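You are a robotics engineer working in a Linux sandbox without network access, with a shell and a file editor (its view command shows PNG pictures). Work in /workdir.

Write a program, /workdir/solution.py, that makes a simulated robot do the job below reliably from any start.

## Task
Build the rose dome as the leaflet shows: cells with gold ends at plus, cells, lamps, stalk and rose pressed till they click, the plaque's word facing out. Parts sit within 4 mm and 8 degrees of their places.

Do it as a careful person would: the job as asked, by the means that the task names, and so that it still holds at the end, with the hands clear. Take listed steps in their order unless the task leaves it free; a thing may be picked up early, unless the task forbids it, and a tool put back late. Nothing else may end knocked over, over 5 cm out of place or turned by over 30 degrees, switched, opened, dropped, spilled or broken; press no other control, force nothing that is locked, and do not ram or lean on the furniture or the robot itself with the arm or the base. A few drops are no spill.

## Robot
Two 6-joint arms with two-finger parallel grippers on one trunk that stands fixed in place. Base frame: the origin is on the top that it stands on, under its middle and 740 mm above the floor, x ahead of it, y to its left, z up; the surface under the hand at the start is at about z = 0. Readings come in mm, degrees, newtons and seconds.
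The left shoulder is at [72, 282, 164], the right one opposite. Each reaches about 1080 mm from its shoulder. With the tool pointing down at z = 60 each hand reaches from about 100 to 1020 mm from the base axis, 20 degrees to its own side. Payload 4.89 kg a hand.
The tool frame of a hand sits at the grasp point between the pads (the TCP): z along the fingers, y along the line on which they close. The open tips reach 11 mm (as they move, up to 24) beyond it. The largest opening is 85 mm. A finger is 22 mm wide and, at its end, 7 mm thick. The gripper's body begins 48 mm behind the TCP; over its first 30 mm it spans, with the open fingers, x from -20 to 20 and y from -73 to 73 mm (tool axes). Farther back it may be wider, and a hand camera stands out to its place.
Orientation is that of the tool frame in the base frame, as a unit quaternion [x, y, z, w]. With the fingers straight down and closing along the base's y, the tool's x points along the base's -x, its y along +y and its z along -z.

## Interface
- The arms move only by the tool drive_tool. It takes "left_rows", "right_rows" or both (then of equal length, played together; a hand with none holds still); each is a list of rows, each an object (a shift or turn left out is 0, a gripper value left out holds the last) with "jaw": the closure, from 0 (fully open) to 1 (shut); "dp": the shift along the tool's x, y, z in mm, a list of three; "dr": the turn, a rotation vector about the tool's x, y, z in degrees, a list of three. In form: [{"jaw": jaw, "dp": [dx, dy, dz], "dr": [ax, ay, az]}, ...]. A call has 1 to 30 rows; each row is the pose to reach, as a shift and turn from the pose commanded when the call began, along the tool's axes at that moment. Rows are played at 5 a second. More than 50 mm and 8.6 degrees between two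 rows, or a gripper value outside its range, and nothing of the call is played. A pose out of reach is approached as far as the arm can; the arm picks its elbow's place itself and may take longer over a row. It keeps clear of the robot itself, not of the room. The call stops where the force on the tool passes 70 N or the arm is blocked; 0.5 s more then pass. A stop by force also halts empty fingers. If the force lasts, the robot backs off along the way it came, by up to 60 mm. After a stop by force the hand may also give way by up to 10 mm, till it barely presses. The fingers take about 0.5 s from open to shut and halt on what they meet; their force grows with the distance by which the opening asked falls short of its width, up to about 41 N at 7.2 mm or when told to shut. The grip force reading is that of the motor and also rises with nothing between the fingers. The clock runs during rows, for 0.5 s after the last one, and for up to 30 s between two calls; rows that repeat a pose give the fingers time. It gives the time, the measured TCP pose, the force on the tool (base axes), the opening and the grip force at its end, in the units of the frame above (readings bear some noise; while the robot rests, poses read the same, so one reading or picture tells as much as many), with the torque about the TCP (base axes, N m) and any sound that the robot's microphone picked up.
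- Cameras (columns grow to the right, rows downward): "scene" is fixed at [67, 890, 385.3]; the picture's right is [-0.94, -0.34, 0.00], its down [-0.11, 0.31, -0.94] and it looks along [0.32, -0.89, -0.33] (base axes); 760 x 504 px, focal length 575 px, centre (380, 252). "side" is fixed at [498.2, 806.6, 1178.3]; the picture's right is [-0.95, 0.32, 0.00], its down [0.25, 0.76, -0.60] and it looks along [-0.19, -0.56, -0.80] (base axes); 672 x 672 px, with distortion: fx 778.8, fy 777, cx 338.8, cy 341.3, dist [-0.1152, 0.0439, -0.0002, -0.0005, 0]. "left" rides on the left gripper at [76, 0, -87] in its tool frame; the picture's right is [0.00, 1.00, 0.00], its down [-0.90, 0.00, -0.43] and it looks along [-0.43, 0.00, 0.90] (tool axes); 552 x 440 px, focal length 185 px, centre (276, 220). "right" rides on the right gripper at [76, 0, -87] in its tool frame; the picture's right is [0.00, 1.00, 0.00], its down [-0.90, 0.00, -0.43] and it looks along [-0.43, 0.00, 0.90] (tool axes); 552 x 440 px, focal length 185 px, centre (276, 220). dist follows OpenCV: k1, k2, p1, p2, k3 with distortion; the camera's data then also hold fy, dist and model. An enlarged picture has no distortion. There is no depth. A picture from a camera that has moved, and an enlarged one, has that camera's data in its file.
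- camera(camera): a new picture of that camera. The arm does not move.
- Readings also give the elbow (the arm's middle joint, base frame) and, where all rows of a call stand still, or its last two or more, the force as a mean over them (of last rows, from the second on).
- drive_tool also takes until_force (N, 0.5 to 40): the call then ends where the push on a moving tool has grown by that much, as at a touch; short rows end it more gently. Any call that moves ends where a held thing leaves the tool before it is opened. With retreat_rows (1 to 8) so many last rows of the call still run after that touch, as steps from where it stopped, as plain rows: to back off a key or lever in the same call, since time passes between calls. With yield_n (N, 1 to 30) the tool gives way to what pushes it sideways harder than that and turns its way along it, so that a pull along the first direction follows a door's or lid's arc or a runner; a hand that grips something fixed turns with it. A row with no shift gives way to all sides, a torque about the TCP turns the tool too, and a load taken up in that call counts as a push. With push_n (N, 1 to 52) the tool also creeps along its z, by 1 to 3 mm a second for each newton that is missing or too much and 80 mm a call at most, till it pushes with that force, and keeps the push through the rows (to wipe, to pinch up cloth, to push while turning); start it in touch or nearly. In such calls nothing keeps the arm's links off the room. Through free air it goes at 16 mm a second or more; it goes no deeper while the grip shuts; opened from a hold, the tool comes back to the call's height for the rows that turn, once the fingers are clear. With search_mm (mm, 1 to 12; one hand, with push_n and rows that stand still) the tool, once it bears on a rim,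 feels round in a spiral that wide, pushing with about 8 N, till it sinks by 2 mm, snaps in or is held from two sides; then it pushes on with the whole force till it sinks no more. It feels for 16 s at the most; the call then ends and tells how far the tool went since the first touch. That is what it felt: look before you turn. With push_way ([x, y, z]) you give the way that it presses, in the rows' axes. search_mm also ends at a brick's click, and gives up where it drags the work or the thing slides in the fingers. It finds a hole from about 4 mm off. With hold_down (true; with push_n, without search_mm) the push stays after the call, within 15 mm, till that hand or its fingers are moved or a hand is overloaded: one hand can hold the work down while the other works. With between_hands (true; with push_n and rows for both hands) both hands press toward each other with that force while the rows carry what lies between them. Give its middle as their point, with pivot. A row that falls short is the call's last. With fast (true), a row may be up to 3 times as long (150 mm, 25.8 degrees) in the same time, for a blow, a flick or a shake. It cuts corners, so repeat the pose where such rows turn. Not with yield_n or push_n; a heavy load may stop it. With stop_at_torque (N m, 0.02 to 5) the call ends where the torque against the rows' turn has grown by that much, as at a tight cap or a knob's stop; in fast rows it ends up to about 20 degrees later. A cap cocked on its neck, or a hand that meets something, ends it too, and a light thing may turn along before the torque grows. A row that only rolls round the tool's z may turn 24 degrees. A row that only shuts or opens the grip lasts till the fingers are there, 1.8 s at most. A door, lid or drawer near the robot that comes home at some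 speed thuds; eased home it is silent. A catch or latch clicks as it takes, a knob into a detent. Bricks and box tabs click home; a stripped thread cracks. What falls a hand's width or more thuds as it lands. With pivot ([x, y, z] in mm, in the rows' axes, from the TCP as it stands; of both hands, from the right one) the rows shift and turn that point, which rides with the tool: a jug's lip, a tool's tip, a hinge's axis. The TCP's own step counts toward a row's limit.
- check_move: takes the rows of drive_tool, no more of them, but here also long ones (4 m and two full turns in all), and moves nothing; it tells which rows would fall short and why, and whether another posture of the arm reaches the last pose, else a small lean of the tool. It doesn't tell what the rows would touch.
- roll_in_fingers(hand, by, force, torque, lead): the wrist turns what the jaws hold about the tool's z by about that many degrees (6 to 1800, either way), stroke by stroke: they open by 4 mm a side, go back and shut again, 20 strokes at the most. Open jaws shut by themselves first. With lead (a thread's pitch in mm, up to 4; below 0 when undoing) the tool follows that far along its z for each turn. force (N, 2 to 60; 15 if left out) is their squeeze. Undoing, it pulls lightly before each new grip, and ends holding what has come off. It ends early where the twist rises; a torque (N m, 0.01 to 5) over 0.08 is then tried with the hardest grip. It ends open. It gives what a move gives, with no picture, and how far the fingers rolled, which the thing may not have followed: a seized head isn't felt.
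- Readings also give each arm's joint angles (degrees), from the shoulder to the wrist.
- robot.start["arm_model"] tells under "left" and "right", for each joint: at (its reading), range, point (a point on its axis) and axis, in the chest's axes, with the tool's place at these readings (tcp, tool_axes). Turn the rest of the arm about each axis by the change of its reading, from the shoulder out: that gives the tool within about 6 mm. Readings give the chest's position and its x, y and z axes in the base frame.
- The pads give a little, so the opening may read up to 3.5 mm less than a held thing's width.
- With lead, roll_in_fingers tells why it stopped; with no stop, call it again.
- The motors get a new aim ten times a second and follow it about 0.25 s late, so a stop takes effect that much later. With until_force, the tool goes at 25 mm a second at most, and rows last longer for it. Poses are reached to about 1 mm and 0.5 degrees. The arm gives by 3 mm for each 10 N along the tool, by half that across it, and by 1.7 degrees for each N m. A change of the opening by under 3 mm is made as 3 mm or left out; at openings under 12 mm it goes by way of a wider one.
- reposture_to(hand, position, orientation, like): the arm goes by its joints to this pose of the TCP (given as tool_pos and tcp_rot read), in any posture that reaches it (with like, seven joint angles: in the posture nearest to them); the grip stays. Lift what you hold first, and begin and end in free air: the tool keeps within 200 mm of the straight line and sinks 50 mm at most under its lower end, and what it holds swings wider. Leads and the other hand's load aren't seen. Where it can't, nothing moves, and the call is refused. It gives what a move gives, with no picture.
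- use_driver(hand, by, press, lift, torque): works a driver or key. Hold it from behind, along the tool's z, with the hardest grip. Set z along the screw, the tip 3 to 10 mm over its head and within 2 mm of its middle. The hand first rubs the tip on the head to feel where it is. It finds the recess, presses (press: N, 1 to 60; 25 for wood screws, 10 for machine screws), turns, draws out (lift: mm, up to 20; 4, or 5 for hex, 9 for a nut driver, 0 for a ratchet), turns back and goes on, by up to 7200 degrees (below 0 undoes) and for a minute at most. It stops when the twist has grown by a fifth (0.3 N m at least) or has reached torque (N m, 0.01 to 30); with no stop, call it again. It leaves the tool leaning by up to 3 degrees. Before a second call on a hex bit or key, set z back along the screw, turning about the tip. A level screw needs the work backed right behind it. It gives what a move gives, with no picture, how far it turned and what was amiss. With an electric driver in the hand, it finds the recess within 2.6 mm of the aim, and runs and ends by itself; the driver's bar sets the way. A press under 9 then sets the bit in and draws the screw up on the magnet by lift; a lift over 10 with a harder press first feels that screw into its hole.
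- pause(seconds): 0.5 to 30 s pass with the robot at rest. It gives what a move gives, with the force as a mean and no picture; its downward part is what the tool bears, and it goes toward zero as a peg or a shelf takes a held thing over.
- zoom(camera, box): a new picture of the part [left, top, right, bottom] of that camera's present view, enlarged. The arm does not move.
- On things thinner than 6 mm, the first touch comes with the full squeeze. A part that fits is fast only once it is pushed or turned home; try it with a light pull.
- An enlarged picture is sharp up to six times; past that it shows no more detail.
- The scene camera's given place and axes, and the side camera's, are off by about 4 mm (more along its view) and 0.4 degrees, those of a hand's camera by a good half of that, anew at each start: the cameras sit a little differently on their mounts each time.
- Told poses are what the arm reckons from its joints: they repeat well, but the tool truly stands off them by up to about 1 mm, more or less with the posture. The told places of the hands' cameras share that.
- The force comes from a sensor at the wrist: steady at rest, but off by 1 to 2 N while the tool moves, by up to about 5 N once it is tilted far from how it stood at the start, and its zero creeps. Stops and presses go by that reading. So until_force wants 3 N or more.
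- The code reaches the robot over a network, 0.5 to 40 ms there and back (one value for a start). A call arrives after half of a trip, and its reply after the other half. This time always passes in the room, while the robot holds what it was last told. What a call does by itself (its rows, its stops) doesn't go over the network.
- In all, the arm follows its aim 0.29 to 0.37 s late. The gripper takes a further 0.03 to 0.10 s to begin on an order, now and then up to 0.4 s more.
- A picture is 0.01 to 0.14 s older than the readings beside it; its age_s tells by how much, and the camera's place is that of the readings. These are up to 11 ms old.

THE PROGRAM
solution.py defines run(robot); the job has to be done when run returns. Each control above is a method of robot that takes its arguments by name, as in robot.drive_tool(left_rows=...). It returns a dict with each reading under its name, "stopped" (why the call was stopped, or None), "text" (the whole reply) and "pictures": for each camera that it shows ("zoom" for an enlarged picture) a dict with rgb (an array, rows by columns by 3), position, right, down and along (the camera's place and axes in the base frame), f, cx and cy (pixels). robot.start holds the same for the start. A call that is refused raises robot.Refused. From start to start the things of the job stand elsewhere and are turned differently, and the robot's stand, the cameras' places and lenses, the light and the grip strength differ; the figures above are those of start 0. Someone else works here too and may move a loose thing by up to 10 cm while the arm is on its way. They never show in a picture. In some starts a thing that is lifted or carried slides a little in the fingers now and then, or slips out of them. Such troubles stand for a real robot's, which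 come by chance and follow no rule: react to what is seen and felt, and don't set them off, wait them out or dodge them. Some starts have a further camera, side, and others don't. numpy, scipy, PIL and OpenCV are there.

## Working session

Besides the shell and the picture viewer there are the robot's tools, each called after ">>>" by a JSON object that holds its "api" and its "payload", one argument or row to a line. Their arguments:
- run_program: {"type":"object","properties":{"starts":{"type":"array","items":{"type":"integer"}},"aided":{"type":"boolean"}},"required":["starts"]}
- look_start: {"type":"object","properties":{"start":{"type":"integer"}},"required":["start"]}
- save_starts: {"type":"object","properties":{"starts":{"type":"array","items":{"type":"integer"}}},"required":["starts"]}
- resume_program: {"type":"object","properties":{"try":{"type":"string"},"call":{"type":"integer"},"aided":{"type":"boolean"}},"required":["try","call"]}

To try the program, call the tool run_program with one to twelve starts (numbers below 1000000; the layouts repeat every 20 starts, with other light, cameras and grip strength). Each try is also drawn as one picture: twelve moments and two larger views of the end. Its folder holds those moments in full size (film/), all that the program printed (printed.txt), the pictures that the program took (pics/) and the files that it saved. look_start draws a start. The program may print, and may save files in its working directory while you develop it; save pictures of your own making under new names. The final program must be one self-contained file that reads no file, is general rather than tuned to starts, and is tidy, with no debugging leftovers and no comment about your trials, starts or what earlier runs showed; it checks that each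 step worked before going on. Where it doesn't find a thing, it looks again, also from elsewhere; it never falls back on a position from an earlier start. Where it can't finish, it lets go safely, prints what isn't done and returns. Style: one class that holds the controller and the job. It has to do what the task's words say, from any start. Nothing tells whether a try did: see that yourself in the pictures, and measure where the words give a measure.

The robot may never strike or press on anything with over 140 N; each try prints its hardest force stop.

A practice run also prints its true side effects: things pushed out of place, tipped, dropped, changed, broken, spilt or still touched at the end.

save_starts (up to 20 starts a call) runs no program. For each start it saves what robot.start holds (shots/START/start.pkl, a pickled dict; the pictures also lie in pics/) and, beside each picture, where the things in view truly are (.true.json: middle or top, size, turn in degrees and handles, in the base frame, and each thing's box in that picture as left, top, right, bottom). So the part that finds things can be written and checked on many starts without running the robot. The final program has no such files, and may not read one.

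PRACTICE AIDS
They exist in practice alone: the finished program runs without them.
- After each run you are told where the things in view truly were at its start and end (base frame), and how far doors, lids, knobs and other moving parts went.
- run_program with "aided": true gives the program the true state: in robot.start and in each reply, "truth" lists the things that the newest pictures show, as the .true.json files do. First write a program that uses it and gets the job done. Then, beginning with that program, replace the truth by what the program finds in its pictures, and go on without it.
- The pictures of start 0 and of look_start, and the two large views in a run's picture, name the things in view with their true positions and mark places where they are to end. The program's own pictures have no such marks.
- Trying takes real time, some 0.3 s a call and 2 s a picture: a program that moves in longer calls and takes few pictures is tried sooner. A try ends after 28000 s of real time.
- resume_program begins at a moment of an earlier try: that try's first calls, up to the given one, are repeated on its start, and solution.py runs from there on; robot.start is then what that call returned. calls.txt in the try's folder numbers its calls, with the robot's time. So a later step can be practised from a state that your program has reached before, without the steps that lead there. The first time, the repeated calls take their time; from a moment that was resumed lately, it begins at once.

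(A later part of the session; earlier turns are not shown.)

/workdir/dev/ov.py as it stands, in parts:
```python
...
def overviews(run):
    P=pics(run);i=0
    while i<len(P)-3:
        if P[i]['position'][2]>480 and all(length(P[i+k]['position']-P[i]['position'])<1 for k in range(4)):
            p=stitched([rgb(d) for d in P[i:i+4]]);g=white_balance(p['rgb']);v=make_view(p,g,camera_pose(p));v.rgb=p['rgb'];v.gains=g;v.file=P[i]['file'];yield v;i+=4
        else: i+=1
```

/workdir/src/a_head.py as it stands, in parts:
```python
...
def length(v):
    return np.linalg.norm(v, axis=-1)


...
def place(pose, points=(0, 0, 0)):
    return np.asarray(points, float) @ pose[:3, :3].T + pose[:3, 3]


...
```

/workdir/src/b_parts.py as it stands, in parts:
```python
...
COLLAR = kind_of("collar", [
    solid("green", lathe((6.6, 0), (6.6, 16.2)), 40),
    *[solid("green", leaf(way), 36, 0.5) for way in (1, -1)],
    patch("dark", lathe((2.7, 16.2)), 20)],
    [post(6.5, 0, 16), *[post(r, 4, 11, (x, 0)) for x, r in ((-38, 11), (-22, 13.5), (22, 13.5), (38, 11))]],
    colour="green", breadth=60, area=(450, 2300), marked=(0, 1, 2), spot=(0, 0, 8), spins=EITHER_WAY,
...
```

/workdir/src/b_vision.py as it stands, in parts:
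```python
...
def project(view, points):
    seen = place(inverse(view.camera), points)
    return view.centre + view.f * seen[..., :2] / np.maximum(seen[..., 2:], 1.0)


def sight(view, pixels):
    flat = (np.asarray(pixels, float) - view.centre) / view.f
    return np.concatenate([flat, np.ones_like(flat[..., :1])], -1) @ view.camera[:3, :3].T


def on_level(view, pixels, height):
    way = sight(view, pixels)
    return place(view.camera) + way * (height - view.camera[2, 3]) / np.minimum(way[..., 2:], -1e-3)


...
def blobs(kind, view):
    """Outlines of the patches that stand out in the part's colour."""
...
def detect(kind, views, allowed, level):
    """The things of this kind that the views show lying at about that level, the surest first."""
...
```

```bash
cd /workdir; cat src/c_motion.py src/d_look.py
```

```text
class RoseDomeBuilder:
    """The controller of the two arms and the job that they do. A step that fails raises RuntimeError."""

    def __init__(self, robot):
        self.robot = robot
        self.troubles = (RuntimeError, robot.Refused)
        self.reply = robot.start
        self.arm = {hand: self.arm_geometry(hand) for hand in HANDS}
        self.aim = {hand: self.measured(hand) for hand in HANDS}
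        self.lens = {hand: robot.start["pictures"][hand] for hand in HANDS}
        self.mount = {hand: inverse(self.aim[hand]) @ camera_pose(self.lens[hand]) for hand in HANDS}
        self.gains = {}
        self.clicked = False
        self.leaflet = None
        self.boards = {}
        self.base = None
        self.loose = []
        self.steps = [SimpleNamespace(kind=kind, seat=seat, begun=False, hand=None, done=False) for kind, seat in STEPS]
        self.held = {hand: None for hand in HANDS}
        self.sought = None
        self.mistaken = []
        self.tried = []
        self.failed_grasps = []

    # ------------------------------------------------------------ arms and obstacles

    def arm_geometry(self, hand):
        model = self.robot.start["arm_model"][hand]
        point, axis = np.array(model["point"]), np.array(model["axis"])
        across = axis[1]
        return SimpleNamespace(
            foot=point[0] + self.robot.start["chest position"],
            offset=(point[5] - point[0]) @ across,
            upper=length(np.cross(point[3] - point[1], across)),
            fore=length(np.cross(point[4] - point[3], across)),
            wrist=abs((point[6] - point[5]) @ axis[5]),
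            tool=abs((np.array(model["tcp"]) - point[5]) @ axis[6]),
            roll_limit=model["range"][6][1] - 4)

    def wrist_axes(self, hand, point, along):
        """Wrist centre, the axis that shoulder and elbow turn about, and the axis of the fifth joint."""
        arm = self.arm[hand]
        centre = point - arm.tool * along
        out = (centre - arm.foot)[:2]
        swing = np.degrees(np.arcsin(np.clip(arm.offset / length(out), -1, 1)))
        across = heading(bearing(out) - swing + 90)
        return centre, across, unit(np.cross(along, across))

    def outreach(self, hand, pose):
        """The level way from the arm's foot to its wrist."""
        return (place(drawn_back(pose, self.arm[hand].tool)) - self.arm[hand].foot) * (1, 1, 0)

    def roll_of(self, hand, pose):
        fifth = self.wrist_axes(hand, pose[:3, 3], pose[:3, 2])[2]
        return np.degrees(np.arctan2(-fifth @ pose[:3, 1], -fifth @ pose[:3, 0]))

    def rolled(self, hand, point, along, roll):
        return frame(point, along, -self.wrist_axes(hand, point, along)[2]) @ turn(Z, -roll)

    def arm_spheres(self, hand, pose, opening):
        """Spheres that cover the arm behind the fingers, or None where the arm can't take the pose."""
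        arm = self.arm[hand]
        centre, across, fifth = self.wrist_axes(hand, pose[:3, 3], pose[:3, 2])
        knuckle = centre - arm.wrist * fifth
        wrist = knuckle - arm.offset * across
        span = wrist - arm.foot
        far = length(span)
        if (not 150 < far < arm.upper + arm.fore - 8 or span @ np.cross(across, Z) < 60
                or abs(across @ pose[:3, 2]) > 0.93 or abs(self.roll_of(hand, pose)) > arm.roll_limit):
            return None
        ahead = (arm.upper ** 2 - arm.fore ** 2 + far ** 2) / (2 * far)
        elbow = arm.foot + unit(span) * ahead + unit(np.cross(span, across)) * np.sqrt(arm.upper ** 2 - ahead ** 2)
        links = np.vstack([np.linspace(a, b, n) for a, b, n in (
            (elbow, wrist, 8), (wrist, knuckle, 3), (knuckle, centre, 3), (centre, place(pose, -150 * Z), 3))])
        return np.vstack([np.column_stack([links, np.full(len(links), 58.0)]), moved_spheres(pose, gripper_spheres(opening))])

    def fitted(self):
        """The parts that a hand has put on the base."""
        return [SimpleNamespace(kind=step.kind, pose=self.base.pose @ step.seat) for step in self.steps if step.hand]

    def things(self):
        """The kind and pose of all that is known to stand on the table."""
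        return [*self.boards.values(), *self.loose, *self.fitted()] + ([self.base] if self.base else [])

    def gaps(self, point, ignore=None):
        """How far the points are from the table, the leaflet, the wall behind it and the known things."""
        gap = point[:, 2]
        if self.leaflet is not None:
            up_slope, along, out = place(inverse(self.leaflet @ LEAFLET.face), point).T
            sheet = np.maximum.reduce([out, abs(along) - LEAFLET.half[1], point[:, 2] - LEAFLET.height])
            gap = np.minimum.reduce([gap, sheet, LEAFLET.depth - place(inverse(self.leaflet), point)[:, 0]])
        for thing in self.things():
            if thing is not ignore:
                gap = np.minimum(gap, distance_to(thing, point))
        return gap

    def clearance(self, spheres, ignore=None):
        return (self.gaps(spheres[:, :3], ignore) - spheres[:, 3]).min()

    def arm_clear(self, hand, pose, opening, margin=3.0, ignore=None):
        spheres = self.arm_spheres(hand, pose, opening)
        return spheres is not None and self.clearance(spheres, ignore) > margin

    def free(self, hand, pose, opening, margin=10.0):
        """Whether the arm, the fingers and what they hold are all in free air."""
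        spheres = finger_spheres(opening)
        if self.held[hand]:
            skin = place(self.held[hand].grip, self.held[hand].kind.skin)
            spheres = np.vstack([spheres, np.column_stack([skin, np.full(len(skin), 2.0)])])
        return self.arm_clear(hand, pose, opening, margin) and self.clearance(moved_spheres(pose, spheres)) > margin

    # ------------------------------------------------------------ motion

    def measured(self, hand):
        pose = shift(self.reply[hand + "_tool_pos"])
        pose[:3, :3] = Rotation.from_quat(self.reply[hand + "_tcp_rot"]).as_matrix()
        return pose

    def width(self, hand):
        return self.reply[hand + "_width"]

    def push(self, hand):
        return self.reply[hand + "_contact_force"][2]

    def rows(self, hand, poses):
        """The poses as rows whose turns run on smoothly, also past half a turn."""
        rows, last = [], np.zeros(3)
        for pose in poses:
            move, spin = twist(inverse(self.aim[hand]) @ pose)
            last = min((spin, spin - 360 * unit(spin)), key=lambda way: length(way - last))
            rows.append({"dp": move.tolist(), "dr": last.tolist()})
        return rows

    def drive(self, hand, poses, opening=None, until_force=None):
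        """Plays the poses; tells whether a touch ended the move."""
        options = {"until_force": until_force} if until_force else {}
        jaw = {} if opening is None else {"jaw": float(np.clip(1 - opening / WIDEST, 0, 1))}
        for first in range(0, len(poses), 25):
            start, chunk = self.aim[hand], poses[first:first + 25]
            self.reply = self.robot.drive_tool(**{hand + "_rows": [{**row, **jaw} for row in self.rows(hand, chunk)]}, **options)
            self.clicked |= "snap" in str(self.reply.get("heard", ""))
            stop = self.reply["stopped"] or ("out of reach" if "out of reach" in self.reply["text"] else None)
            if stop and "lies on the row" in stop:
                way = unit(place(chunk[-1]) - place(start))
                self.aim[hand] = shift(way * ((place(self.measured(hand)) - place(start)) @ way)) @ start
                return True
            if stop:
                self.aim[hand] = self.measured(hand)
                raise RuntimeError("the %s hand was stopped: %s" % (hand, stop))
            self.aim[hand] = chunk[-1]
        return False

    def move(self, hand, goal, step=20.0, **options):
        return self.drive(hand, between(self.aim[hand], goal, step) + [goal], **options)

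    def anchor(self, hand):
        """Reckons the next moves from where the tool is measured to be, so that small errors don't add up."""
        self.aim[hand] = shift(place(self.measured(hand)) - place(self.aim[hand])) @ self.aim[hand]

    def set_opening(self, hand, opening):
        self.drive(hand, [self.aim[hand]] * 4, opening=opening)

    def crossing(self, hand, start, goal):
        """Poses that swing round the arm's foot and keep the last joint inside its range."""
        foot = self.arm[hand].foot * (1, 1, 0)
        ends = np.array([[length((place(pose) - foot)[:2]), bearing(place(pose) - foot), pose[2, 3],
                          self.roll_of(hand, pose), *pose[:3, 2]] for pose in (start, goal)])

        def pose_at(share):
            radius, swing, height, roll, *along = ends[0] + share * (ends[1] - ends[0])
            return self.rolled(hand, foot + radius * heading(swing) + height * Z, unit(along), roll)

        knots = [pose_at(share) for share in np.linspace(0, 1, 9)]
        legs = [twist(inverse(a) @ b) for a, b in zip(knots, knots[1:])]
        count = int(np.ceil(8 * max(max(length(move) / 30, length(spin) / 7) for move, spin in legs) + 1e-6))
        return [pose_at(k / count) for k in range(1, count + 1)]

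    def routes(self, hand, start, goal, opening):
        """Ways through free air, the lowest first: up, across and down."""
        lowest = min(start[2, 3], goal[2, 3])
        for height in np.arange(lowest, max(start[2, 3], goal[2, 3], 400) + 30, 30):
            up, over = (raised(end, max(0, height - end[2, 3])) for end in (start, goal))
            across = self.crossing(hand, up, over)
            if all(self.free(hand, pose, opening) for pose in across[:-1]):
                yield (between(start, up, 30) if height > start[2, 3] else []) + across + between(over, goal, 30)

    def route(self, hand, goal, opening, then=()):
        """A way to the goal from which the further poses are in reach too, or None."""
        start, leads = self.aim[hand], [[]]
        if length(self.outreach(hand, start)) < CRAMPED:
            lead = between(start, shift(60 * unit(self.outreach(hand, start))) @ start, 20)
            leads += [lead] if all(self.free(hand, pose, opening, 4) for pose in lead) else []
        for lead in leads:
            for route in itertools.islice(self.routes(hand, (lead or [start])[-1], goal, opening), 0, 7, 3):
                rows = self.rows(hand, lead[-1:] + thinned(route, 16) + list(then))
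                if "every row is in reach" in self.robot.check_move(**{hand + "_rows": rows})["text"]:
                    return lead + route
        return None

    def travel(self, hand, goal, opening=None):
        """Goes to the goal through free air; tells whether there was a way."""
        if length(np.concatenate(twist(inverse(self.aim[hand]) @ goal))) < 1.5 and opening is None:
            return True
        route = self.route(hand, goal, max(self.width(hand), opening or 0))
        if route is not None:
            self.drive(hand, route + [goal] * 2, opening=opening)
            if length(place(self.measured(hand)) - place(goal)) > 4:
                self.aim[hand] = self.measured(hand)
                self.move(hand, goal)
            self.anchor(hand)
        return route is not None

    def park(self, hand):
        return self.travel(hand, tool_down(np.multiply(PARKING_SPOT, (1, SIDE[hand], 1))))

    # ------------------------------------------------------------ looking

    def zoom(self, hand, middle, half):
        """An enlarged picture round a line of sight; both are given as tangents."""
        lens = self.lens[hand]
        size = np.array(lens["rgb"].shape[1::-1])
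        half = size * np.clip(half * lens["f"] / size[1], 1 / 12, 1 / 2)
        middle = np.clip(np.multiply(middle, lens["f"]) + (lens["cx"], lens["cy"]), half, size - half)
        corner = np.round(middle - half)
        box = np.concatenate([corner, np.minimum(corner + np.round(2 * half), size)])
        return self.robot.zoom(camera=hand, box=box.astype(int).tolist())["pictures"]["zoom"]

    def view_of(self, hand, picture, hiding=()):
        """The picture as a view, with the fingers and the hiding things masked out."""
        tool = self.measured(hand)
        masks = [(place(thing.pose, shape.points), shape.sign < 0) for thing in hiding if thing.kind is not DOME
                 for shape in thing.kind.shapes if shape.colour]
        masks += [(place(tool, piece), False) for piece in finger_solids(self.width(hand))]
        return make_view(picture, self.gains[hand], tool @ self.mount[hand], masks)

    def look(self, hand, point, size, hiding=()):
        seen = place(inverse(self.measured(hand) @ self.mount[hand]), point)
        return self.view_of(hand, self.zoom(hand, seen[:2] / seen[2], size / 2 / seen[2]), hiding)

    def assembly(self, hand):
        """What hides parts of the base: the parts on it and the one in the hand."""
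        held = self.held[hand]
        return self.fitted() + ([SimpleNamespace(kind=held.kind, pose=self.measured(hand) @ held.grip)] if held else [])

    def stand_off(self, hand, point, distance, elevation, azimuths):
        """Takes the camera to the first of the places that it can reach; returns that azimuth."""
        for azimuth in azimuths:
            pose = tool_down((0, 0, 0), azimuth, max(0, 72 - elevation))
            way = np.cos(np.radians(elevation)) * heading(azimuth) - np.sin(np.radians(elevation)) * Z
            pose = shift(point - distance * way - place(pose @ self.mount[hand])) @ pose
            opening = None if self.held[hand] else WIDEST
            if self.free(hand, pose, opening or self.width(hand)) and self.travel(hand, pose, opening):
                return azimuth
        return None

    def look_around(self, hand, point, size, elevations, apart=70, first=0, hiding=()):
        """Views of the point, one for each elevation; those of one elevation lie at least that far apart."""
        views, taken = [], []
        usual = bearing(point - self.arm[hand].foot) + first
        for elevation in elevations:
            azimuths = [usual + turned for turned in sorted(range(-150, 181, 30), key=abs)
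                        if all(level != elevation or abs(wrap(usual + turned - other)) >= apart for level, other in taken)]
            azimuth = self.stand_off(hand, point, max(180, 1.15 * size), elevation, azimuths)
            if azimuth is not None:
                taken.append((elevation, azimuth))
                views.append(self.look(hand, point, size, hiding))
        return views

    def overview(self, hand, spot=SURVEY_SPOTS[0]):
        """A sharp view of the hand's half of the table."""
        if not self.travel(hand, tool_down(np.multiply(spot, (1, SIDE[hand], 1))), None if self.held[hand] else WIDEST):
            raise RuntimeError("the %s hand finds no way up to look" % hand)
        picture = stitched([self.zoom(hand, (across, up), 0.34) for across in (-0.42, 0.42) for up in (-0.85, -0.18)])
        self.gains[hand] = white_balance(picture["rgb"])
        return self.view_of(hand, picture, self.assembly(hand))

    def on_table(self, point):
        depth, along, _ = place(inverse(self.leaflet), point)
        in_reach = abs(point[1]) < 650 and all(length((point - arm.foot)[:2]) > 110 for arm in self.arm.values())
        return in_reach and depth < (0 if abs(along) < LEAFLET.half[1] + 15 else LEAFLET.depth - 20)

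    def update_things(self, hand, view):
        """Replaces what is known of the loose parts on the hand's half of the table by what the view shows."""
        board = self.boards[hand]
        board.pose = fit(board.kind, board.pose, [view], ON_TABLE)[0]
        self.find_base(view)
        own = lambda point: SIDE[hand] * point[1] > -40
        pool = [thing for thing in self.loose if not own(spot_of(thing))]
        self.loose = []
        for kind in PARTS:
            count = sum(step.kind is kind and not step.hand for step in self.steps)
            count -= sum(held is not None and held.kind is kind for held in self.held.values())
            found = detect(kind, [view], lambda point: own(point) and self.on_table(point), BOARD / 2) if count else []
            for thing in found:
                spot = spot_of(thing)
                doubts = sum(name == kind.name and length(point - spot) < 20 for name, point in self.mistaken)
                doubts += any(distance_to(other, spot[None])[0] < -1 for other in self.loose)
                doubts += self.base is not None and length((spot - place(self.base.pose))[:2]) < 70
                thing.score *= 0.6 ** doubts
            known = sorted(found + [thing for thing in pool if thing.kind is kind], key=lambda thing: -thing.score)
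            self.loose += [thing for thing in known if thing.score > (0.25 if kind is self.sought else SURE)][:count]

    def find_base(self, view):
        """Follows the base where the view shows it away from its known place."""
        if self.base:
            pose, support, _ = fit(BASE, self.base.pose, [view], ON_TABLE)
            if support > 0.45 and length(place(pose) - place(self.base.pose)) < 5:
                return
        found = detect(BASE, [view], self.on_table, BOARD / 2)
        if found and found[0].score > 0.35:
            self.base = found[0]
            self.base.pose[2, 3] = 0

    def survey(self, hand, spot=SURVEY_SPOTS[0]):
        self.park(OTHER[hand])
        self.update_things(hand, self.overview(hand, spot))

    def take_stock(self):
        """The first look at the table: leaflet, boards, base and parts."""
        views = {hand: self.overview(hand) for hand in HANDS}
        self.leaflet = locate(LEAFLET, views.values(), np.arange(400, 700, 6), np.arange(-250, 250, 6))
        for hand, view in views.items():
            pose = locate(BOARDS[hand], [view], np.arange(200, 500, 6), SIDE[hand] * np.arange(100, 500, 6))
            self.boards[hand] = SimpleNamespace(kind=BOARDS[hand], pose=pose)
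            self.update_things(hand, view)
        for spot, hand in itertools.product(SURVEY_SPOTS[1:], HANDS):
            if self.base is None:
                self.survey(hand, spot)
        if self.base is None:
            raise RuntimeError("the base is not to be seen")

    def calibrate(self, hand):
        """Learns how the hand's camera truly sits from views of the base; returns those views."""
        for spot in SURVEY_SPOTS:
            self.park(OTHER[hand])
            views = self.look_around(hand, place(self.base.pose, BASE.spot), 232, (90, 90, 60, 60), apart=140, first=90)
            pose, support, error = fit(BASE, self.base.pose, views, ON_TABLE, (20, 14, 10, 7, 5, 3, 2, 1.2, 1.2), CAMERA_PLAY)
            if len(views) > 1 and support > 0.72:
                self.base.pose, self.mount[hand] = pose, self.mount[hand] @ error
                return views
            self.survey(hand, spot)
        raise RuntimeError("the %s camera gets no clear view of the base" % hand)

    def read_poles(self, view):
        """Turns each cell's seat so that the gold end lies at the mark that has a cross bar."""
        for step, bay in zip(self.steps, BAYS):
            bars = {side: brightness(view, self.base.pose, cuboid((12.8 * side,), bay + np.array([-3.6, -2.8, 2.8, 3.6]), (6.5,)))
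                    for side in (1, -1)}
            step.seat = frame(place(step.seat), max(bars, key=lambda side: bars[side].mean()) * X, -Z)

    def search_base(self, step):
        """Looks whether the step's part has fallen onto the base or sits loosely in its place."""
        kind, hand, middle = step.kind, hands_for(self.base)[0], place(self.base.pose)
        self.park(OTHER[hand])
        views = self.look_around(hand, middle + 28 * Z, 200, (90, 60, 60))
        barred = [spot_of(part) for part in self.fitted() if part.kind is kind]
        barred += [point for name, point in self.mistaken if name == kind.name]
        allowed = lambda point: length((point - middle)[:2]) < 100 and all(length((point - other)[:2]) > 10 for other in barred)
        pose, support, _ = fit(kind, raised(self.base.pose @ step.seat, 3), views, (3, 3, 3, 5, 5, 5))
        found = [SimpleNamespace(kind=kind, pose=pose, score=support)]
        for level, first in itertools.product((12, 28), range(len(views))):
            found += detect(kind, views[first:] + views[:first], allowed, level)
        found = [thing for thing in found if thing.score > SURE and allowed(spot_of(thing))]
        if found:
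            self.loose = [thing for thing in self.loose if thing.kind is not kind] + [max(found, key=lambda thing: thing.score)]

    def examine(self, hand, thing):
        """Measures the thing's pose from close by; tells whether it is there."""
        kind, spot = thing.kind, spot_of(thing)
        middle = place(thing.pose, (kind.skin.min(0) + kind.skin.max(0)) / 2)
        views = self.look_around(hand, middle, 1.3 * kind.size + 25, (90, 50, 50))
        if len(views) < 2:
            return False
        level = place(thing.pose, kind.skin)[:, 2].min()
        poses = [thing.pose] + [other.pose for other in detect(kind, views, lambda point: length(point - spot) < 25, level)]
        fits = [fit(kind, pose, views, kind.spread) for pose in poses]
        fits = [(pose, support * (place(pose, kind.skin)[:, 2].min() > -4)) for pose, support, _ in fits]
        pose, support = max(fits, key=lambda result: result[1])
        if support < 0.5:
            self.mistaken.append((kind.name, spot))
            return False
        thing.pose = frame(place(pose), pose[:3, 2], -Z if abs(pose[2, 2]) < 0.9 else X) if kind.round else pose
        return True

    def face_word_out(self, hand, plaque):
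        """Turns the plaque's frame so that its word faces -y."""
        letters = cuboid(np.linspace(-19, 19, 60), (0,), np.linspace(11, 17, 5))
        marks = {}
        for spin in sorted(EITHER_WAY, key=lambda spin: -(plaque.pose @ turn(Z, spin))[0, 1]):
            pose = plaque.pose @ turn(Z, spin)
            azimuths = [bearing(pose[:3, 1]) + aside for aside in (0, 20, -20, 40, -40, 55, -55)]
            if any(self.stand_off(hand, spot_of(plaque), 180, elevation, azimuths) is not None for elevation in (45, 58, 68)):
                view = self.look(hand, spot_of(plaque), 80)
                pose = fit(PLAQUE, pose, [view], (1, 1, 1, 1, 1, 1))[0]
                marks[spin] = brightness(view, pose, letters - Y).std()
                if marks[spin] > WORD_CONTRAST:
                    break
        if not marks:
            raise RuntimeError("neither face of the plaque can be seen")
        spin = max(EITHER_WAY, key=lambda spin: marks.get(spin, WORD_CONTRAST))
        plaque.pose = plaque.pose @ turn(Z, spin)
```

```bash
cd /workdir; cat dev/x_debug.py; cat dev/l.sh; ls runs | tail -40 | tr '\n' ' '
```

```text
# ======== development only ========
import time as _time, pickle as _pickle, traceback as _tb
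np.set_printoptions(precision=1, suppress=True, linewidth=200)
_LOG = open("log.txt", "w")
def log(*a):
    print(*[round(float(x), 2) if isinstance(x, (float, np.floating)) else x for x in a], file=_LOG, flush=True)
TAGS = {"base": "dome base", "cell": "battery cell", "lamp": "lamp plug", "deck": "moss deck", "stalk": "rose stalk", "collar": "rose leaf collar", "rose": "velvet rose head", "plaque": "brass plaque", "dome": "clear dome"}
CENTRE = {"base": (0, -13.5, 15), "cell": (0, 0, 0), "lamp": (0, 0, 14.5), "deck": (0, 0, 9), "stalk": (0, 0, 38), "collar": (0, 0, 8.5), "rose": (0, 0, 26.5), "plaque": (0, 0, 14), "dome": (0, 0, 80)}
_STATE = SimpleNamespace(truth=[], n=0, b=None, tag="", depth=0, quiet=0)
class Spy:
    def __init__(s, robot): s._r = robot; s.start = robot.start; s.Refused = robot.Refused
    def __getattr__(s, name):
        f = getattr(s._r, name)
        def g(**k):
            r = f(**k); _STATE.n += 1
            if r.get("truth"): _STATE.truth = r["truth"]
            if name == "drive_tool":
                h = "left" if "left_rows" in k else "right"
                if _STATE.depth or r["stopped"] or r.get("heard"):
                    log("    #%d" % _STATE.n, h[0], np.array(r[h + "_tool_pos"]), "F", np.array(r[h + "_contact_force"]), "w", r[h + "_width"], r[h + "_finger_force"], r.get("heard") or "", "TOUCH" if "lies on the row" in (r["stopped"] or "") else (r["stopped"] or "")[:150])
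                if len(r["text"].split("\n")[0]) > 0 and not r["stopped"] and "commanded" in r["text"]: log("    TEXT", r["text"][:300])
            if name == "check_move" and "every row is in reach" not in r["text"]: log("    check:", r["text"][:5], r["text"].split("(", 1)[-1][:75].replace("\n", " "))
            return r
        return g
def versus(kind, pose):
    c = place(pose, CENTRE.get(kind.name, (0, 0, 0)))
    T = [t for t in _STATE.truth if t["name"] == TAGS.get(kind.name)]
    tilt = angle_between(pose[:3, 2], Z)
    if not T: return "%s tilt %.1f" % (c, tilt)
    t = min(T, key=lambda t: length(np.array(t["centre"]) - c))
    yaw = "" if kind.round else " dyaw %.1f" % wrap(bearing(pose[:3, 0]) - t["yaw"], 180 if kind in (DECK, COLLAR) else 360)
    return "%s err %s tilt %.1f/%s%s" % (c, c - t["centre"], tilt, t["tilt"], yaw)
_make_view, _fit = make_view, fit
def make_view(picture, *a):
    v = _make_view(picture, *a); v.rgb = picture["rgb"]; return v
def draw(name, kind, pose, views):
    ims = []
    for v in views:
        im = v.rgb.copy(); im[v.free == 0] = im[v.free == 0] * 0.75 + (0, 0, 50)
        for sh, pt, px, n in contour(kind, pose, v):
            for q in px: cv2.circle(im, tuple(np.round(q * 8).astype(int).tolist()), 9, (255, 0, 255), -1, cv2.LINE_AA, 3)
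        ims.append(cv2.copyMakeBorder(im, 0, max(0, 450 - im.shape[0]), 0, 0, 0)[:450])
    cv2.imwrite("v%04d_%s_%s.jpg" % (_STATE.n, name, kind.name), np.hstack(ims)[..., ::-1])
_view_of = RoseDomeBuilder.view_of
def _v(self, hand, *a, **k):
    v = _view_of(self, hand, *a, **k); v.tool = self.measured(hand); v.hand = hand; return v
RoseDomeBuilder.view_of = _v
def fit(kind, seed, views, *a, **k):
    import sys
    out = _fit(kind, seed, views, *a, **k)
    who = sys._getframe(1).f_code.co_name
    if who == "<genexpr>": who = sys._getframe(2).f_code.co_name
    if who in vars(RoseDomeBuilder) and who not in ("update_things", "find_base"):
        pose, move = out[0], twist(inverse(seed) @ out[0])
        if who == "check_grip":
            move = (place(pose, kind.spot) - place(seed, kind.spot), twist(pose @ inverse(seed))[1]); pose = views[0].tool @ pose
        log("  #%d" % _STATE.n, who, kind.name, "sup", out[1], "moved", move[0], move[1], versus(kind, pose))
        draw(who, kind, out[0], views)
        if KEEP and who in KEEP:
            _pickle.dump(dict(hand=views[0].hand, kind=kind.name, seed=seed, pose=out[0], truth=_STATE.truth, views=[dict(rgb=cv2.imencode(".png", v.rgb)[1], free=cv2.imencode(".png", v.free)[1], camera=v.camera, f=v.f, centre=v.centre, tool=v.tool) for v in views], gains=_STATE.b.gains, widths={h: _STATE.b.width(h) for h in HANDS}), open("k%04d_%s_%s.pkl" % (_STATE.n, who, kind.name), "wb"))
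    return out
KEEP = ("check_grip", "refit_base", "pick", "face_word_out", "examine", "in_place")
def _wrap(name, loud=False, show=lambda r: ""):
    if not hasattr(RoseDomeBuilder, name): return
    f = getattr(RoseDomeBuilder, name)
    def g(self, *a, **k):
        if name != "direct_grasp" or not _STATE.quiet: log("#%d t%.0f r%.0f" % (_STATE.n, self.reply["time"], _time.time() - _STATE.t0), name, *[x if isinstance(x, (str, int)) else getattr(getattr(x, "kind", x), "name", "") for x in a])
        _STATE.depth += loud; _STATE.quiet += name == "set_down"
        try:
            r = f(self, *a, **k)
        except RuntimeError as e:
            log("  !!", name, e); raise
        finally:
            _STATE.depth -= loud; _STATE.quiet -= name == "set_down"
        if show(r): log("  ->", show(r))
        return r
    setattr(RoseDomeBuilder, name, g)
for _n in ("calibrate", "fetch", "secure", "recover", "set_down", "search_base"): _wrap(_n)
for _n in ("pick", "insert", "let_go", "press_from_above"): _wrap(_n, True)
_wrap("direct_grasp", show=lambda g: g and "price %.1f open %s tilt %.0f az %.0f" % (g.price, g.opening, angle_between(g.tool[:3, 2], -Z), bearing(-g.tool[:3, 0])))
_wrap("update_things", show=lambda r: " ".join("%s%s%.2f" % (t.kind.name, np.round(spot_of(t)).astype(int), t.score) for t in _STATE.b.loose))
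_press = RoseDomeBuilder.press_in
def _p(self, hand, seat):
    off = lambda: place(self.measured(hand) @ self.held[hand].grip) - place(self.base.pose @ seat)
    h0 = off()[2]; r = _press(self, hand, seat)
    log("  went_in", self.held[hand].kind.name, "touch", h0, "end", off(), "F", self.push(hand), "click" if self.clicked else "", r); return r
RoseDomeBuilder.press_in = _p
_tap = RoseDomeBuilder.tap_in
def _f(self, hand, goal):
    n = _STATE.n; r = _tap(self, hand, goal)
    log("  taps", self.held[hand].kind.name, (_STATE.n - n) // 2, place(self.measured(hand)) - place(goal), r); return r
RoseDomeBuilder.tap_in = _f
_update = RoseDomeBuilder.update_things
def _u(self, hand, view):
    _update(self, hand, view)
    im = view.rgb.copy()
    for t in self.loose + ([self.base] if self.base else []):
        q = project(view, spot_of(t)); cv2.putText(im, "%s %.2f" % (t.kind.name, t.score), tuple(np.clip(q + 8, -2000, 2000).astype(int).tolist()), 0, 0.5, (255, 0, 255), 1)
    cv2.imwrite("s%04d_%s.jpg" % (_STATE.n, hand), im[..., ::-1])
RoseDomeBuilder.update_things = _u
def report(b):
    log("  FINAL", [s.kind.name for s in b.steps if not s.done])
def run(robot):
    _STATE.t0 = _time.time(); _STATE.truth = robot.start.get("truth") or []
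    b = _STATE.b = RoseDomeBuilder(Spy(robot))
    try: b.build()
    except BaseException:
        log(_tb.format_exc()); print(_tb.format_exc()[-300:])
    if _STATE.truth: report(b)
    log("END #%d t%.0f r%.0f cpu%.0f" % (_STATE.n, b.reply["time"], _time.time() - _STATE.t0, _time.process_time()))
#!/bin/bash
# brief log: l.sh run [pattern-to-drop]
grep -v -E "^    (#|check)|^  -> [a-z]+\[|update_things${2:+|$2}" /workdir/runs/$1*/log.txt | cut -c1-170
017_start41 017_start42 017_start43 018_start7 019_start7 020_start7 021_start7 022_start7 023_start7 024_start7 025_start7 026_start7 027_start7 028_start36 028_start7 029_start7 030_start7 031_start26 031_start34 031_start7 032_start44 032_start46 032_start47 032_start51 033_start47 034_start47 035_start44 035_start46 035_start47 035_start51 036_start51 037_start51 038_start44 039_start51 040_start44 040_start47 040_start51 040_start52 040_start53 040_start55 
```

```bash
cd /workdir; for r in 040_start44 040_start47 040_start51 040_start52 040_start53 040_start55 035_start44 035_start47 035_start51; do echo == $r; awk '/insert.*/{buf=""} {buf=buf"\n"$0} /in_place plaque/{print buf; buf=""}' runs/$r/log.txt | grep -v "check:" | grep -A40 -B3 "taps plaque" | cut -c1-150 | grep -v "refit_base\|secure\|let_go"; done
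```

```text
== 040_start44
    #563 r [183.8  83.4  67.1] F [-0.2 -0.3  1.3] w 2.0 27.5  
    #564 r [184.3  83.8  63.9] F [-0.2 -0.5  1.2] w 2.0 27.5  
    #565 r [184.7  84.   51.9] F [-0.7 -0.2  2.2] w 2.0 28.3  TOUCH
  taps plaque 1 [0.6 0.5 0.8] True
  went_in plaque touch 0.81 end [0.6 0.2 0.8] F 2.2  True
    #566 r [184.7  84.   51.9] F [-0.8 -0.7  1.5] w 2.0 28.0  
    #567 r [184.7  84.   51.9] F [-0.7 -0.3  1.5] w 14.0 0.2  
    #568 r [183.1 100.6  93.3] F [-0.2 -0.5  0.7] w 14.0 0.2  
  #570 in_place plaque sup 0.93 moved [0.8 0.9 0. ] [ 1.9  0.1 -0.4] [185.6  74.1  20.1] err [0.6 0.1 0.1] tilt 1.9/0 dyaw -0.1
== 040_start47
    #530 r [362.6 -44.2  67.6] F [0.8 0.6 2. ] w 2.0 28.7  
    #531 r [362.8 -43.9  63.6] F [0.9 0.7 2. ] w 2.0 28.7  
    #532 r [362.4 -44.2  51.2] F [1.1 0.3 2.5] w 2.0 28.8  TOUCH
  taps plaque 1 [-0.2  0.   0.2] True
  went_in plaque touch 0.17 end [-0.4  0.2  0.2] F 2.5  True
    #533 r [362.4 -44.2  51.2] F [0.8 0.4 2.4] w 2.0 28.2  
    #534 r [362.4 -44.2  51.1] F [0.7 0.6 2.3] w 14.0 0.1  
    #535 r [355.4 -56.4  93.9] F [0.4 1.5 1.2] w 14.0 0.0  
  #537 in_place plaque sup 0.62 moved [-0.1  1.   0. ] [1.  0.2 0.6] [366.1 -37.2  20. ] err [ 0.1 -0.2 -0. ] tilt 1.0/2 dyaw 0.5
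== 040_start51
    #485 r [475.3  29.   68.3] F [-0.1 -0.8 -0.7] w 2.0 33.1  
    #486 r [475.3  28.4  64.1] F [-0.4 -0.8 -0.8] w 2.0 33.3  
    #487 r [475.7  28.5  51.9] F [-0.1  0.  -0.9] w 2.0 33.3  TOUCH
  taps plaque 1 [ 0.4 -0.   0.3] True
  went_in plaque touch 0.32 end [0.3 0.1 0.3] F -0.9  True
    #488 r [475.6  28.5  52. ] F [-0.3  0.  -0.9] w 2.0 33.6  
    #489 r [475.6  28.5  51.9] F [-0.2 -0.6 -1.3] w 14.0 0.1  
    #490 r [475.8  12.6  94.4] F [-0.4 -0.8 -1.1] w 14.0 0.1  
  #492 in_place plaque sup 0.61 moved [0.2 0.2 0. ] [-0.3 -0.1  0.1] [474.4  37.   19.9] err [ 1.4  0.  -0.1] tilt 0.3/4 dyaw 0.2
== 040_start52
    #695 r [371.5 -25.3  68.9] F [ 0.2 -0.4  0.5] w 1.9 22.2  
    #696 r [370.5 -25.4  65.5] F [ 0.5 -0.2  0.1] w 1.9 22.9  
    #697 r [371.  -25.6  53.3] F [0.  0.  1.3] w 1.9 22.4  TOUCH
  taps plaque 1 [ 0.2 -0.1  0.6] True
  went_in plaque touch 0.56 end [ 0.3 -0.4  0.6] F 1.3  True
    #698 r [371.  -25.6  53.3] F [ 0.  -0.1  1.2] w 1.9 22.9  
    #699 r [371.  -25.7  53.3] F [ 0.3 -0.1  0.7] w 14.1 0.1  
    #700 r [365.4 -41.4  95. ] F [ 0.3  0.  -0.7] w 14.1 0.1  
  #702 in_place plaque sup 0.75 moved [-0.1 -0.   0. ] [ 0.6  0.4 -0.2] [374.1 -17.1  19.8] err [ 0.1 -1.1 -0.2] tilt 0.7/0 dyaw 0.4
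== 040_start53
    #533 r [349.4  66.5  68.5] F [ 0.  -0.4  1.7] w 2.0 25.2  
    #534 r [349.7  67.6  64.1] F [-1.1  0.1  2. ] w 2.0 25.7  
    #535 r [349.7  66.9  51.8] F [-1.2 -0.2  2.5] w 2.0 25.4  TOUCH
  taps plaque 1 [ 0.2 -0.1 -0.3] True
  went_in plaque touch -0.34 end [ 0.4 -0.  -0.3] F 2.5  True
    #536 r [349.6  66.9  51.8] F [-1.   0.   2.3] w 2.0 25.7  
    #537 r [350.7  67.7  52.1] F [-0.6  0.1  2. ] w 14.0 0.0  
    #538 r [358.   54.1  94.6] F [0.1 0.4 1.2] w 14.0 0.0  
  #540 in_place plaque sup 0.96 moved [-0.1  0.1  0.2] [-6.3  0.3 -0.1] [343.9  72.8  20. ] err [-0.1 -0.2 -0. ] tilt 6.3/6 dyaw -0.4

#546 t706 r650 update_things right 
  -> dome[ 445 -357  158]0.61
  #551 in_place plaque sup 0.66 moved [-1.8  3.1 -0.2] [-2.7 -0.3 -0.2] [343.2  70.2  19.8] err [-0.8 -2.8 -0.2] tilt 2.8/6 dyaw -0.2

#557 t715 r658 update_things right 
  -> dome[ 444 -357  158]0.64
  #562 in_place plaque sup 0.64 moved [-0.9  3.2 -0.1] [-2.7 -0.3 -0.4] [342.2  71.   19.7] err [-1.8 -2.  -0.3] tilt 2.7/6 dyaw -0.2

#657 t858 r762 insert left 
    #660 l [349.9  66.1 152. ] F [ 0.6  1.4 -0.7] w 2.0 25.7  
    #663 l [349.3  65.9  81.9] F [0.4 0.8 0.2] w 2.0 25.6  
  #665 check_grip plaque sup 0.97 moved [-0.6 -0.1  0. ] [-0.4 -3.  -0.2] [345.2  72.6  49.6] err [ 0.2 -0.4 -0.4] tilt 3.1/0 dyaw 0.4
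    #666 l [351.   65.1  81.8] F [0.1 1.5 0.1] w 2.0 25.6  
    #667 l [350.9  64.2  68.1] F [0.4 1.4 0.7] w 2.0 26.1  
    #668 l [350.8  65.4  64.9] F [0.5 0.8 0.8] w 2.0 25.6  
    #669 l [350.3  65.1  53. ] F [0.6 1.3 1.3] w 2.0 25.6  TOUCH
  taps plaque 1 [-0.3  0.2  1. ] True
  went_in plaque touch 1.05 end [-0.4  0.2  1.1] F 1.3  True
    #670 l [350.3  65.1  53. ] F [0.5 1.4 1.1] w 2.0 25.4  
    #671 l [350.3  65.1  53. ] F [0.7 1.3 0.8] w 14.0 0.1  
    #672 l [359.7  50.6  94.4] F [ 0.3  1.7 -0.2] w 14.0 0.1  
  #674 in_place plaque sup 0.95 moved [ 0.7 -1.3  0. ] [-0.9 -0.1  0. ] [345.9  74.6  20. ] err [ 0.9 -0.4 -0. ] tilt 0.9/3 dyaw -0.1
== 040_start55
    #530 r [347.3 -19.8  62.4] F [ 0.  -0.2  1.7] w 2.0 20.8  TOUCH
    #531 r [346.9 -19.   65.1] F [ 0.1 -0.5  1.4] w 2.0 22.2  
    #532 r [346.5 -18.7  52.3] F [ 0.2 -0.3  2.6] w 2.0 21.8  TOUCH
  taps plaque 2 [-0.3  0.4  0.3] True
  went_in plaque touch 0.23 end [-0.4  0.6  0.2] F 2.6  True
    #533 r [346.5 -18.7  52.3] F [ 0.  -0.3  2. ] w 2.0 21.7  
    #534 r [346.6 -18.7  52.3] F [ 0.1 -0.6  1.7] w 13.9 0.1  
    #535 r [331.7 -12.7  95.1] F [-0.3 -0.8  1.4] w 13.9 0.1  
  #537 in_place plaque sup 0.69 moved [-0.1 -0.1  0. ] [ 0.   0.5 -0.4] [354.7 -22.5  20.2] err [ 0.7 -0.5  0.2] tilt 0.5/0 dyaw -0.3
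== 035_start44
== 035_start47
== 035_start51
```

```bash
cd /workdir; grep -v -E "^    (#|check)" runs/032_start47/log.txt | cut -c1-190 | tail -32; cat dev/ov.py dev/x_resume.py
```

```text
  !! fetch the lamp is not where it seemed to be
#431 t598 r631 recover lamp
#433 t602 r633 fetch lamp
#439 t606 r637 update_things right 
  -> dome[ 439 -249  160]0.65 rose[ 216 -189   38]0.79 collar[ 310 -314   14]0.91 stalk[ 329 -193   44]0.78 lamp[ 507 -236   11]0.58 plaque[ 248 -309   27]0.92
#439 t606 r639 search_base lamp
  #448 search_base lamp sup 0.41 moved [-0.8  0.9 -3.1] [-0.9 -6.2  0.2] [305.7  30.2  34.3] err [30.7 62.2 -0.7] tilt 6.3/1
  !! fetch the lamp is not where it seemed to be
#451 t625 r654 recover lamp
#453 t628 r656 fetch lamp
#459 t632 r660 update_things right 
  -> dome[ 439 -249  160]0.64 rose[ 217 -188   38]0.78 collar[ 310 -314   14]0.95 stalk[ 330 -194   44]0.77 lamp[ 507 -236   11]0.58 plaque[ 249 -309   27]0.92
#459 t632 r661 search_base lamp
  #468 search_base lamp sup 0.43 moved [-0.4  1.3 -3.6] [-0.1 -6.5  0.1] [305.7  30.5  33.8] err [30.7 62.5 -1.2] tilt 6.5/1
  !! fetch the lamp is not where it seemed to be
#471 t651 r678 recover lamp
#473 t654 r680 fetch lamp
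#479 t659 r684 update_things right 
  -> dome[ 439 -249  160]0.62 rose[ 217 -188   38]0.77 collar[ 310 -314   14]0.92 stalk[ 329 -194   44]0.76 lamp[ 507 -236   11]0.60 plaque[ 248 -310   27]0.93
#479 t659 r685 search_base lamp
  #488 search_base lamp sup 0.43 moved [-0.8  1.1 -3.3] [ 0.1 -6.2  0. ] [305.7  30.2  34.1] err [30.7 62.2 -0.9] tilt 6.2/1
  !! fetch the lamp is not where it seemed to be
#491 t678 r702 recover lamp
#493 t682 r703 fetch lamp
#499 t686 r707 update_things right 
  -> dome[ 439 -249  160]0.63 rose[ 217 -188   38]0.81 collar[ 310 -314   14]0.93 stalk[ 330 -194   44]0.78 lamp[ 508 -236   11]0.58 plaque[ 248 -310   27]0.94
#499 t686 r709 search_base lamp
  #508 search_base lamp sup 0.44 moved [-0.7  1.2 -3.1] [ 0.4 -6.7  0.1] [305.7  30.2  34.3] err [30.7 62.2 -0.7] tilt 6.7/1
  !! fetch the lamp is not where it seemed to be
#511 t704 r723 recover lamp
  FINAL ['lamp', 'stalk', 'collar', 'rose', 'plaque', 'dome']
END #515 t713 r728 cpu64
import json,glob,sys,time
exec(''.join(open('/workdir/src/'+f).read() for f in ('a_head.py','b_vision.py','b_parts.py')))
np.set_printoptions(precision=1,suppress=True,linewidth=200)
def pics(run):
    out=[]
    for f in sorted(glob.glob('/workdir/runs/%s/pics/*_zoom.json'%run),key=lambda f:int(f.split('/')[-1].split('_')[0])):
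        d=json.load(open(f));d['file']=f[:-4]+'png';d['position']=np.array(d['position']);out.append(d)
    return out
def rgb(d): return dict(d,rgb=cv2.imread(d['file'])[...,::-1].copy())
def overviews(run):
    P=pics(run);i=0
    while i<len(P)-3:
        if P[i]['position'][2]>480 and all(length(P[i+k]['position']-P[i]['position'])<1 for k in range(4)):
            p=stitched([rgb(d) for d in P[i:i+4]]);g=white_balance(p['rgb']);v=make_view(p,g,camera_pose(p));v.rgb=p['rgb'];v.gains=g;v.file=P[i]['file'];yield v;i+=4
        else: i+=1
_ARM = {'left': {'at': [-4.84, 14.6, 0.0, 82.68, 97.26, 89.99, -4.87], 'range': [[-170.0, 170.0], [-95.0, 112.0], [0.0, 0.0], [2.0, 164.0], [-66.0, 273.0], [-170.0, 170.0], [-175.0, 175.0]], 'point': [[60.0, 420.0, 0.0], [71.7, 282.5, 0.0], [71.7, 282.5, 0.0], [167.4, 422.1, 411.3], [554.8, 454.9, 361.6], [565.5, 328.4, 361.6], [665.1, 336.8, 261.5]], 'axis': [[0.0, 0.0, -1.0], [-0.0844, 0.9964, 0.0], [0.0, 0.0, 0.0], [-0.0844, 0.9964, 0.0], [0.0844, -0.9964, 0.0], [0.9964, 0.0844, -0.0005], [0.0005, 0.0001, 1.0]], 'slides': [False, False, False, False, False, False, False], 'tcp': [665.1, 336.8, 119.5], 'tool_axes': [[-1.0, 0.0004, 0.0005], [0.0004, 1.0, -0.0001], [-0.0005, -0.0001, -1.0]]}, 'right': {'at': [6.23, -3.17, 0.0, 99.79, 96.65, 90.02, 6.2], 'range': [[-170.0, 170.0], [-95.0, 112.0], [0.0, 0.0], [2.0, 164.0], [-66.0, 273.0], [-170.0, 170.0], [-175.0, 175.0]], 'point': [[60.0, -420.0, 0.0], [45.0, -282.8, 0.0], [45.0, -282.8, 0.0], [35.9, -415.6, 424.4], [423.0, -373.4, 379.2], [409.2, -247.1, 379.2], [508.7, -236.3, 279.2]], 'axis': [[0.0, 0.0, 1.0], [-0.1085, 0.9941, 0.0], [0.0, 0.0, 0.0], [-0.1085, 0.9941, 0.0], [0.1085, -0.9941, 0.0], [-0.9941, -0.1085, -0.0005], [0.0005, -0.0003, -1.0]], 'slides': [False, False, False,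 False, False, False, False], 'tcp': [508.7, -236.3, 137.2], 'tool_axes': [[-1.0, -0.0005, -0.0005], [-0.0005, 1.0, -0.0003], [0.0005, -0.0003, -1.0]]}}
def run(robot):
    _STATE.t0 = _time.time()
    spy = Spy(robot)
    if "arm_model" not in robot.start or not robot.start.get("pictures", {}).get("left"):
        r = dict(robot.pause(seconds=0.5))
        r["pictures"] = {h: robot.camera(camera=h)["pictures"][h] for h in HANDS}
        r["arm_model"] = _ARM
        spy.start = r
    b = _STATE.b = RoseDomeBuilder(spy)
    try:
        for h in HANDS:
            if b.aim[h][2, 3] < 200: b.move(h, raised(b.aim[h], 60))
        real = b.find_base
        def fb(view):
            real(view)
            for s in b.steps[:DONE]:
                if b.base: s.hand, s.done = "left", True
        b.find_base = fb
        b.take_stock(); b.calibrate("right"); v = b.calibrate("left")[0]
        if DONE < 2: b.read_poles(v)
        for step in b.steps[DONE:UNTIL]:
            step.begun = BEGUN and step is b.steps[DONE]
            b.carry_out(step)
    except BaseException:
        log(_tb.format_exc()); print(_tb.format_exc()[-300:])
    report(b)
    log("END #%d t%.0f r%.0f cpu%.0f" % (_STATE.n, b.reply["time"], _time.time() - _STATE.t0, _time.process_time()))
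```

```bash
cd /workdir; grep -A1 "update_things" runs/035_start46/log.txt | grep -v "^--" | cut -c1-200 | tail -24; ls runs/035_start46 | grep "^s0"; grep -n "examine collar" runs/035_start46/log.txt | cut -c1-200
```

```text
  -> dome[ 447 -376  157]0.65 rose[ 135 -239   38]0.70 stalk[ 296 -256   44]0.93 plaque[ 213 -370   27]0.90
#389 t504 r581 update_things left 
  -> dome[ 447 -376  157]0.65 rose[ 135 -239   38]0.70 plaque[ 213 -370   27]0.90
#397 t510 r586 update_things right 
  -> dome[ 447 -376  157]0.62 rose[ 135 -239   38]0.74 plaque[ 213 -370   27]0.90
#416 t531 r603 update_things left 
  -> dome[ 447 -376  157]0.62 rose[ 135 -239   38]0.74 plaque[ 213 -370   27]0.90
#424 t538 r610 update_things right 
  -> dome[ 446 -376  158]0.64 rose[ 136 -239   38]0.87 plaque[ 214 -370   27]0.89
#443 t559 r626 update_things left 
  -> dome[ 446 -376  158]0.64 rose[ 136 -239   38]0.87 plaque[ 214 -370   27]0.89
#451 t566 r632 update_things right 
  -> dome[ 446 -375  157]0.66 collar[ 258 -467   12]0.75 plaque[ 213 -369   27]0.95
#502 t635 r708 update_things left 
  -> dome[ 446 -375  157]0.66 plaque[ 213 -369   27]0.95
#510 t641 r714 update_things right 
  -> dome[ 447 -376  157]0.65 rose[ 135 -240   38]0.75 plaque[ 213 -371   27]0.84
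#567 t711 r804 update_things right 
  -> dome[ 447 -376  157]0.63 plaque[ 213 -370   27]0.89
#611 t762 r862 update_things right 
  -> dome[ 447 -376  157]0.64
#640 t794 r892 update_things left 
#648 t800 r898 update_things right 
  -> dome[ 449 -363  157]0.64
s0012_left.jpg
s0012_right.jpg
s0047_left.jpg
s0100_left.jpg
s0170_left.jpg
s0212_left.jpg
s0263_left.jpg
s0324_right.jpg
s0389_left.jpg
s0397_right.jpg
s0416_left.jpg
s0424_right.jpg
s0443_left.jpg
s0451_right.jpg
s0502_left.jpg
s0510_right.jpg
s0567_right.jpg
s0611_right.jpg
s0640_left.jpg
s0648_right.jpg
315:  #464 examine collar sup 0.76 moved [-0.3 -1.7 -0.8] [ 1.   0.1 -0.4] [ 257.4 -467.2   10.4] err [ 0.4 -1.2  0.4] tilt 59.0/57 dyaw -0.4
316:  #464 examine collar sup 0.77 moved [ 0.  0. -0.] [ 0.2 -0.1 -0.1] [ 257.4 -467.1   10.4] err [ 0.4 -1.1  0.4] tilt 59.3/57 dyaw -0.4
```

```bash
cd /workdir; cat > /tmp/t1.py <<'E'
exec(open('/workdir/dev/ov.py').read())
ims=[]
for v in overviews('035_start46'):
    if v.camera[1,3]>0: continue
    q=project(v,(257.4,-467.2,10.4)).astype(int)
    if len(ims)>=6: break
    f=detect(COLLAR,[v],lambda p:length(p[:2]-(257,-467))<60,4)
    ar=[]
    for o in blobs(COLLAR,v):
        m=cv2.moments(o)
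        if m['m00']<8: continue
        px=np.array([m['m10'],m['m01']])/m['m00']
        if length(px-q)<80:
            spot=on_level(v,px,12);ar.append(int(m['m00']*(length(spot-place(v.camera))/v.f)**2/length(sight(v,px))**3))
    print(v.file[-14:],place(v.camera),q,ar,[round(t.score,2) for t in f])
    im=cv2.copyMakeBorder(v.rgb,100,100,100,100,0)[q[1]+20:q[1]+180,q[0]+20:q[0]+180]
    if im.shape[:2]==(160,160): ims.append(cv2.resize(im,None,fx=1.5,fy=1.5))
cv2.imwrite('/tmp/a.png',np.hstack(ims)[...,::-1])
E
python3 /tmp/t1.py
```

```text
s/010_zoom.png [ 264.4 -270.2  536.6] [275 448] [361, 133] []
s/360_zoom.png [ 263.8 -270.6  537. ] [281 450] [367, 141] []
s/436_zoom.png [ 264.4 -269.9  537.4] [279 447] [365, 145] []
s/464_zoom.png [ 325.2 -120.3  507.2] [ 20 346] [16, 217, 19] []
s/492_zoom.png [ 324.3 -400.5  507.4] [449 347] [763] [np.float64(0.77)]
s/553_zoom.png [ 265.  -270.6  536.5] [279 447] [] []
```

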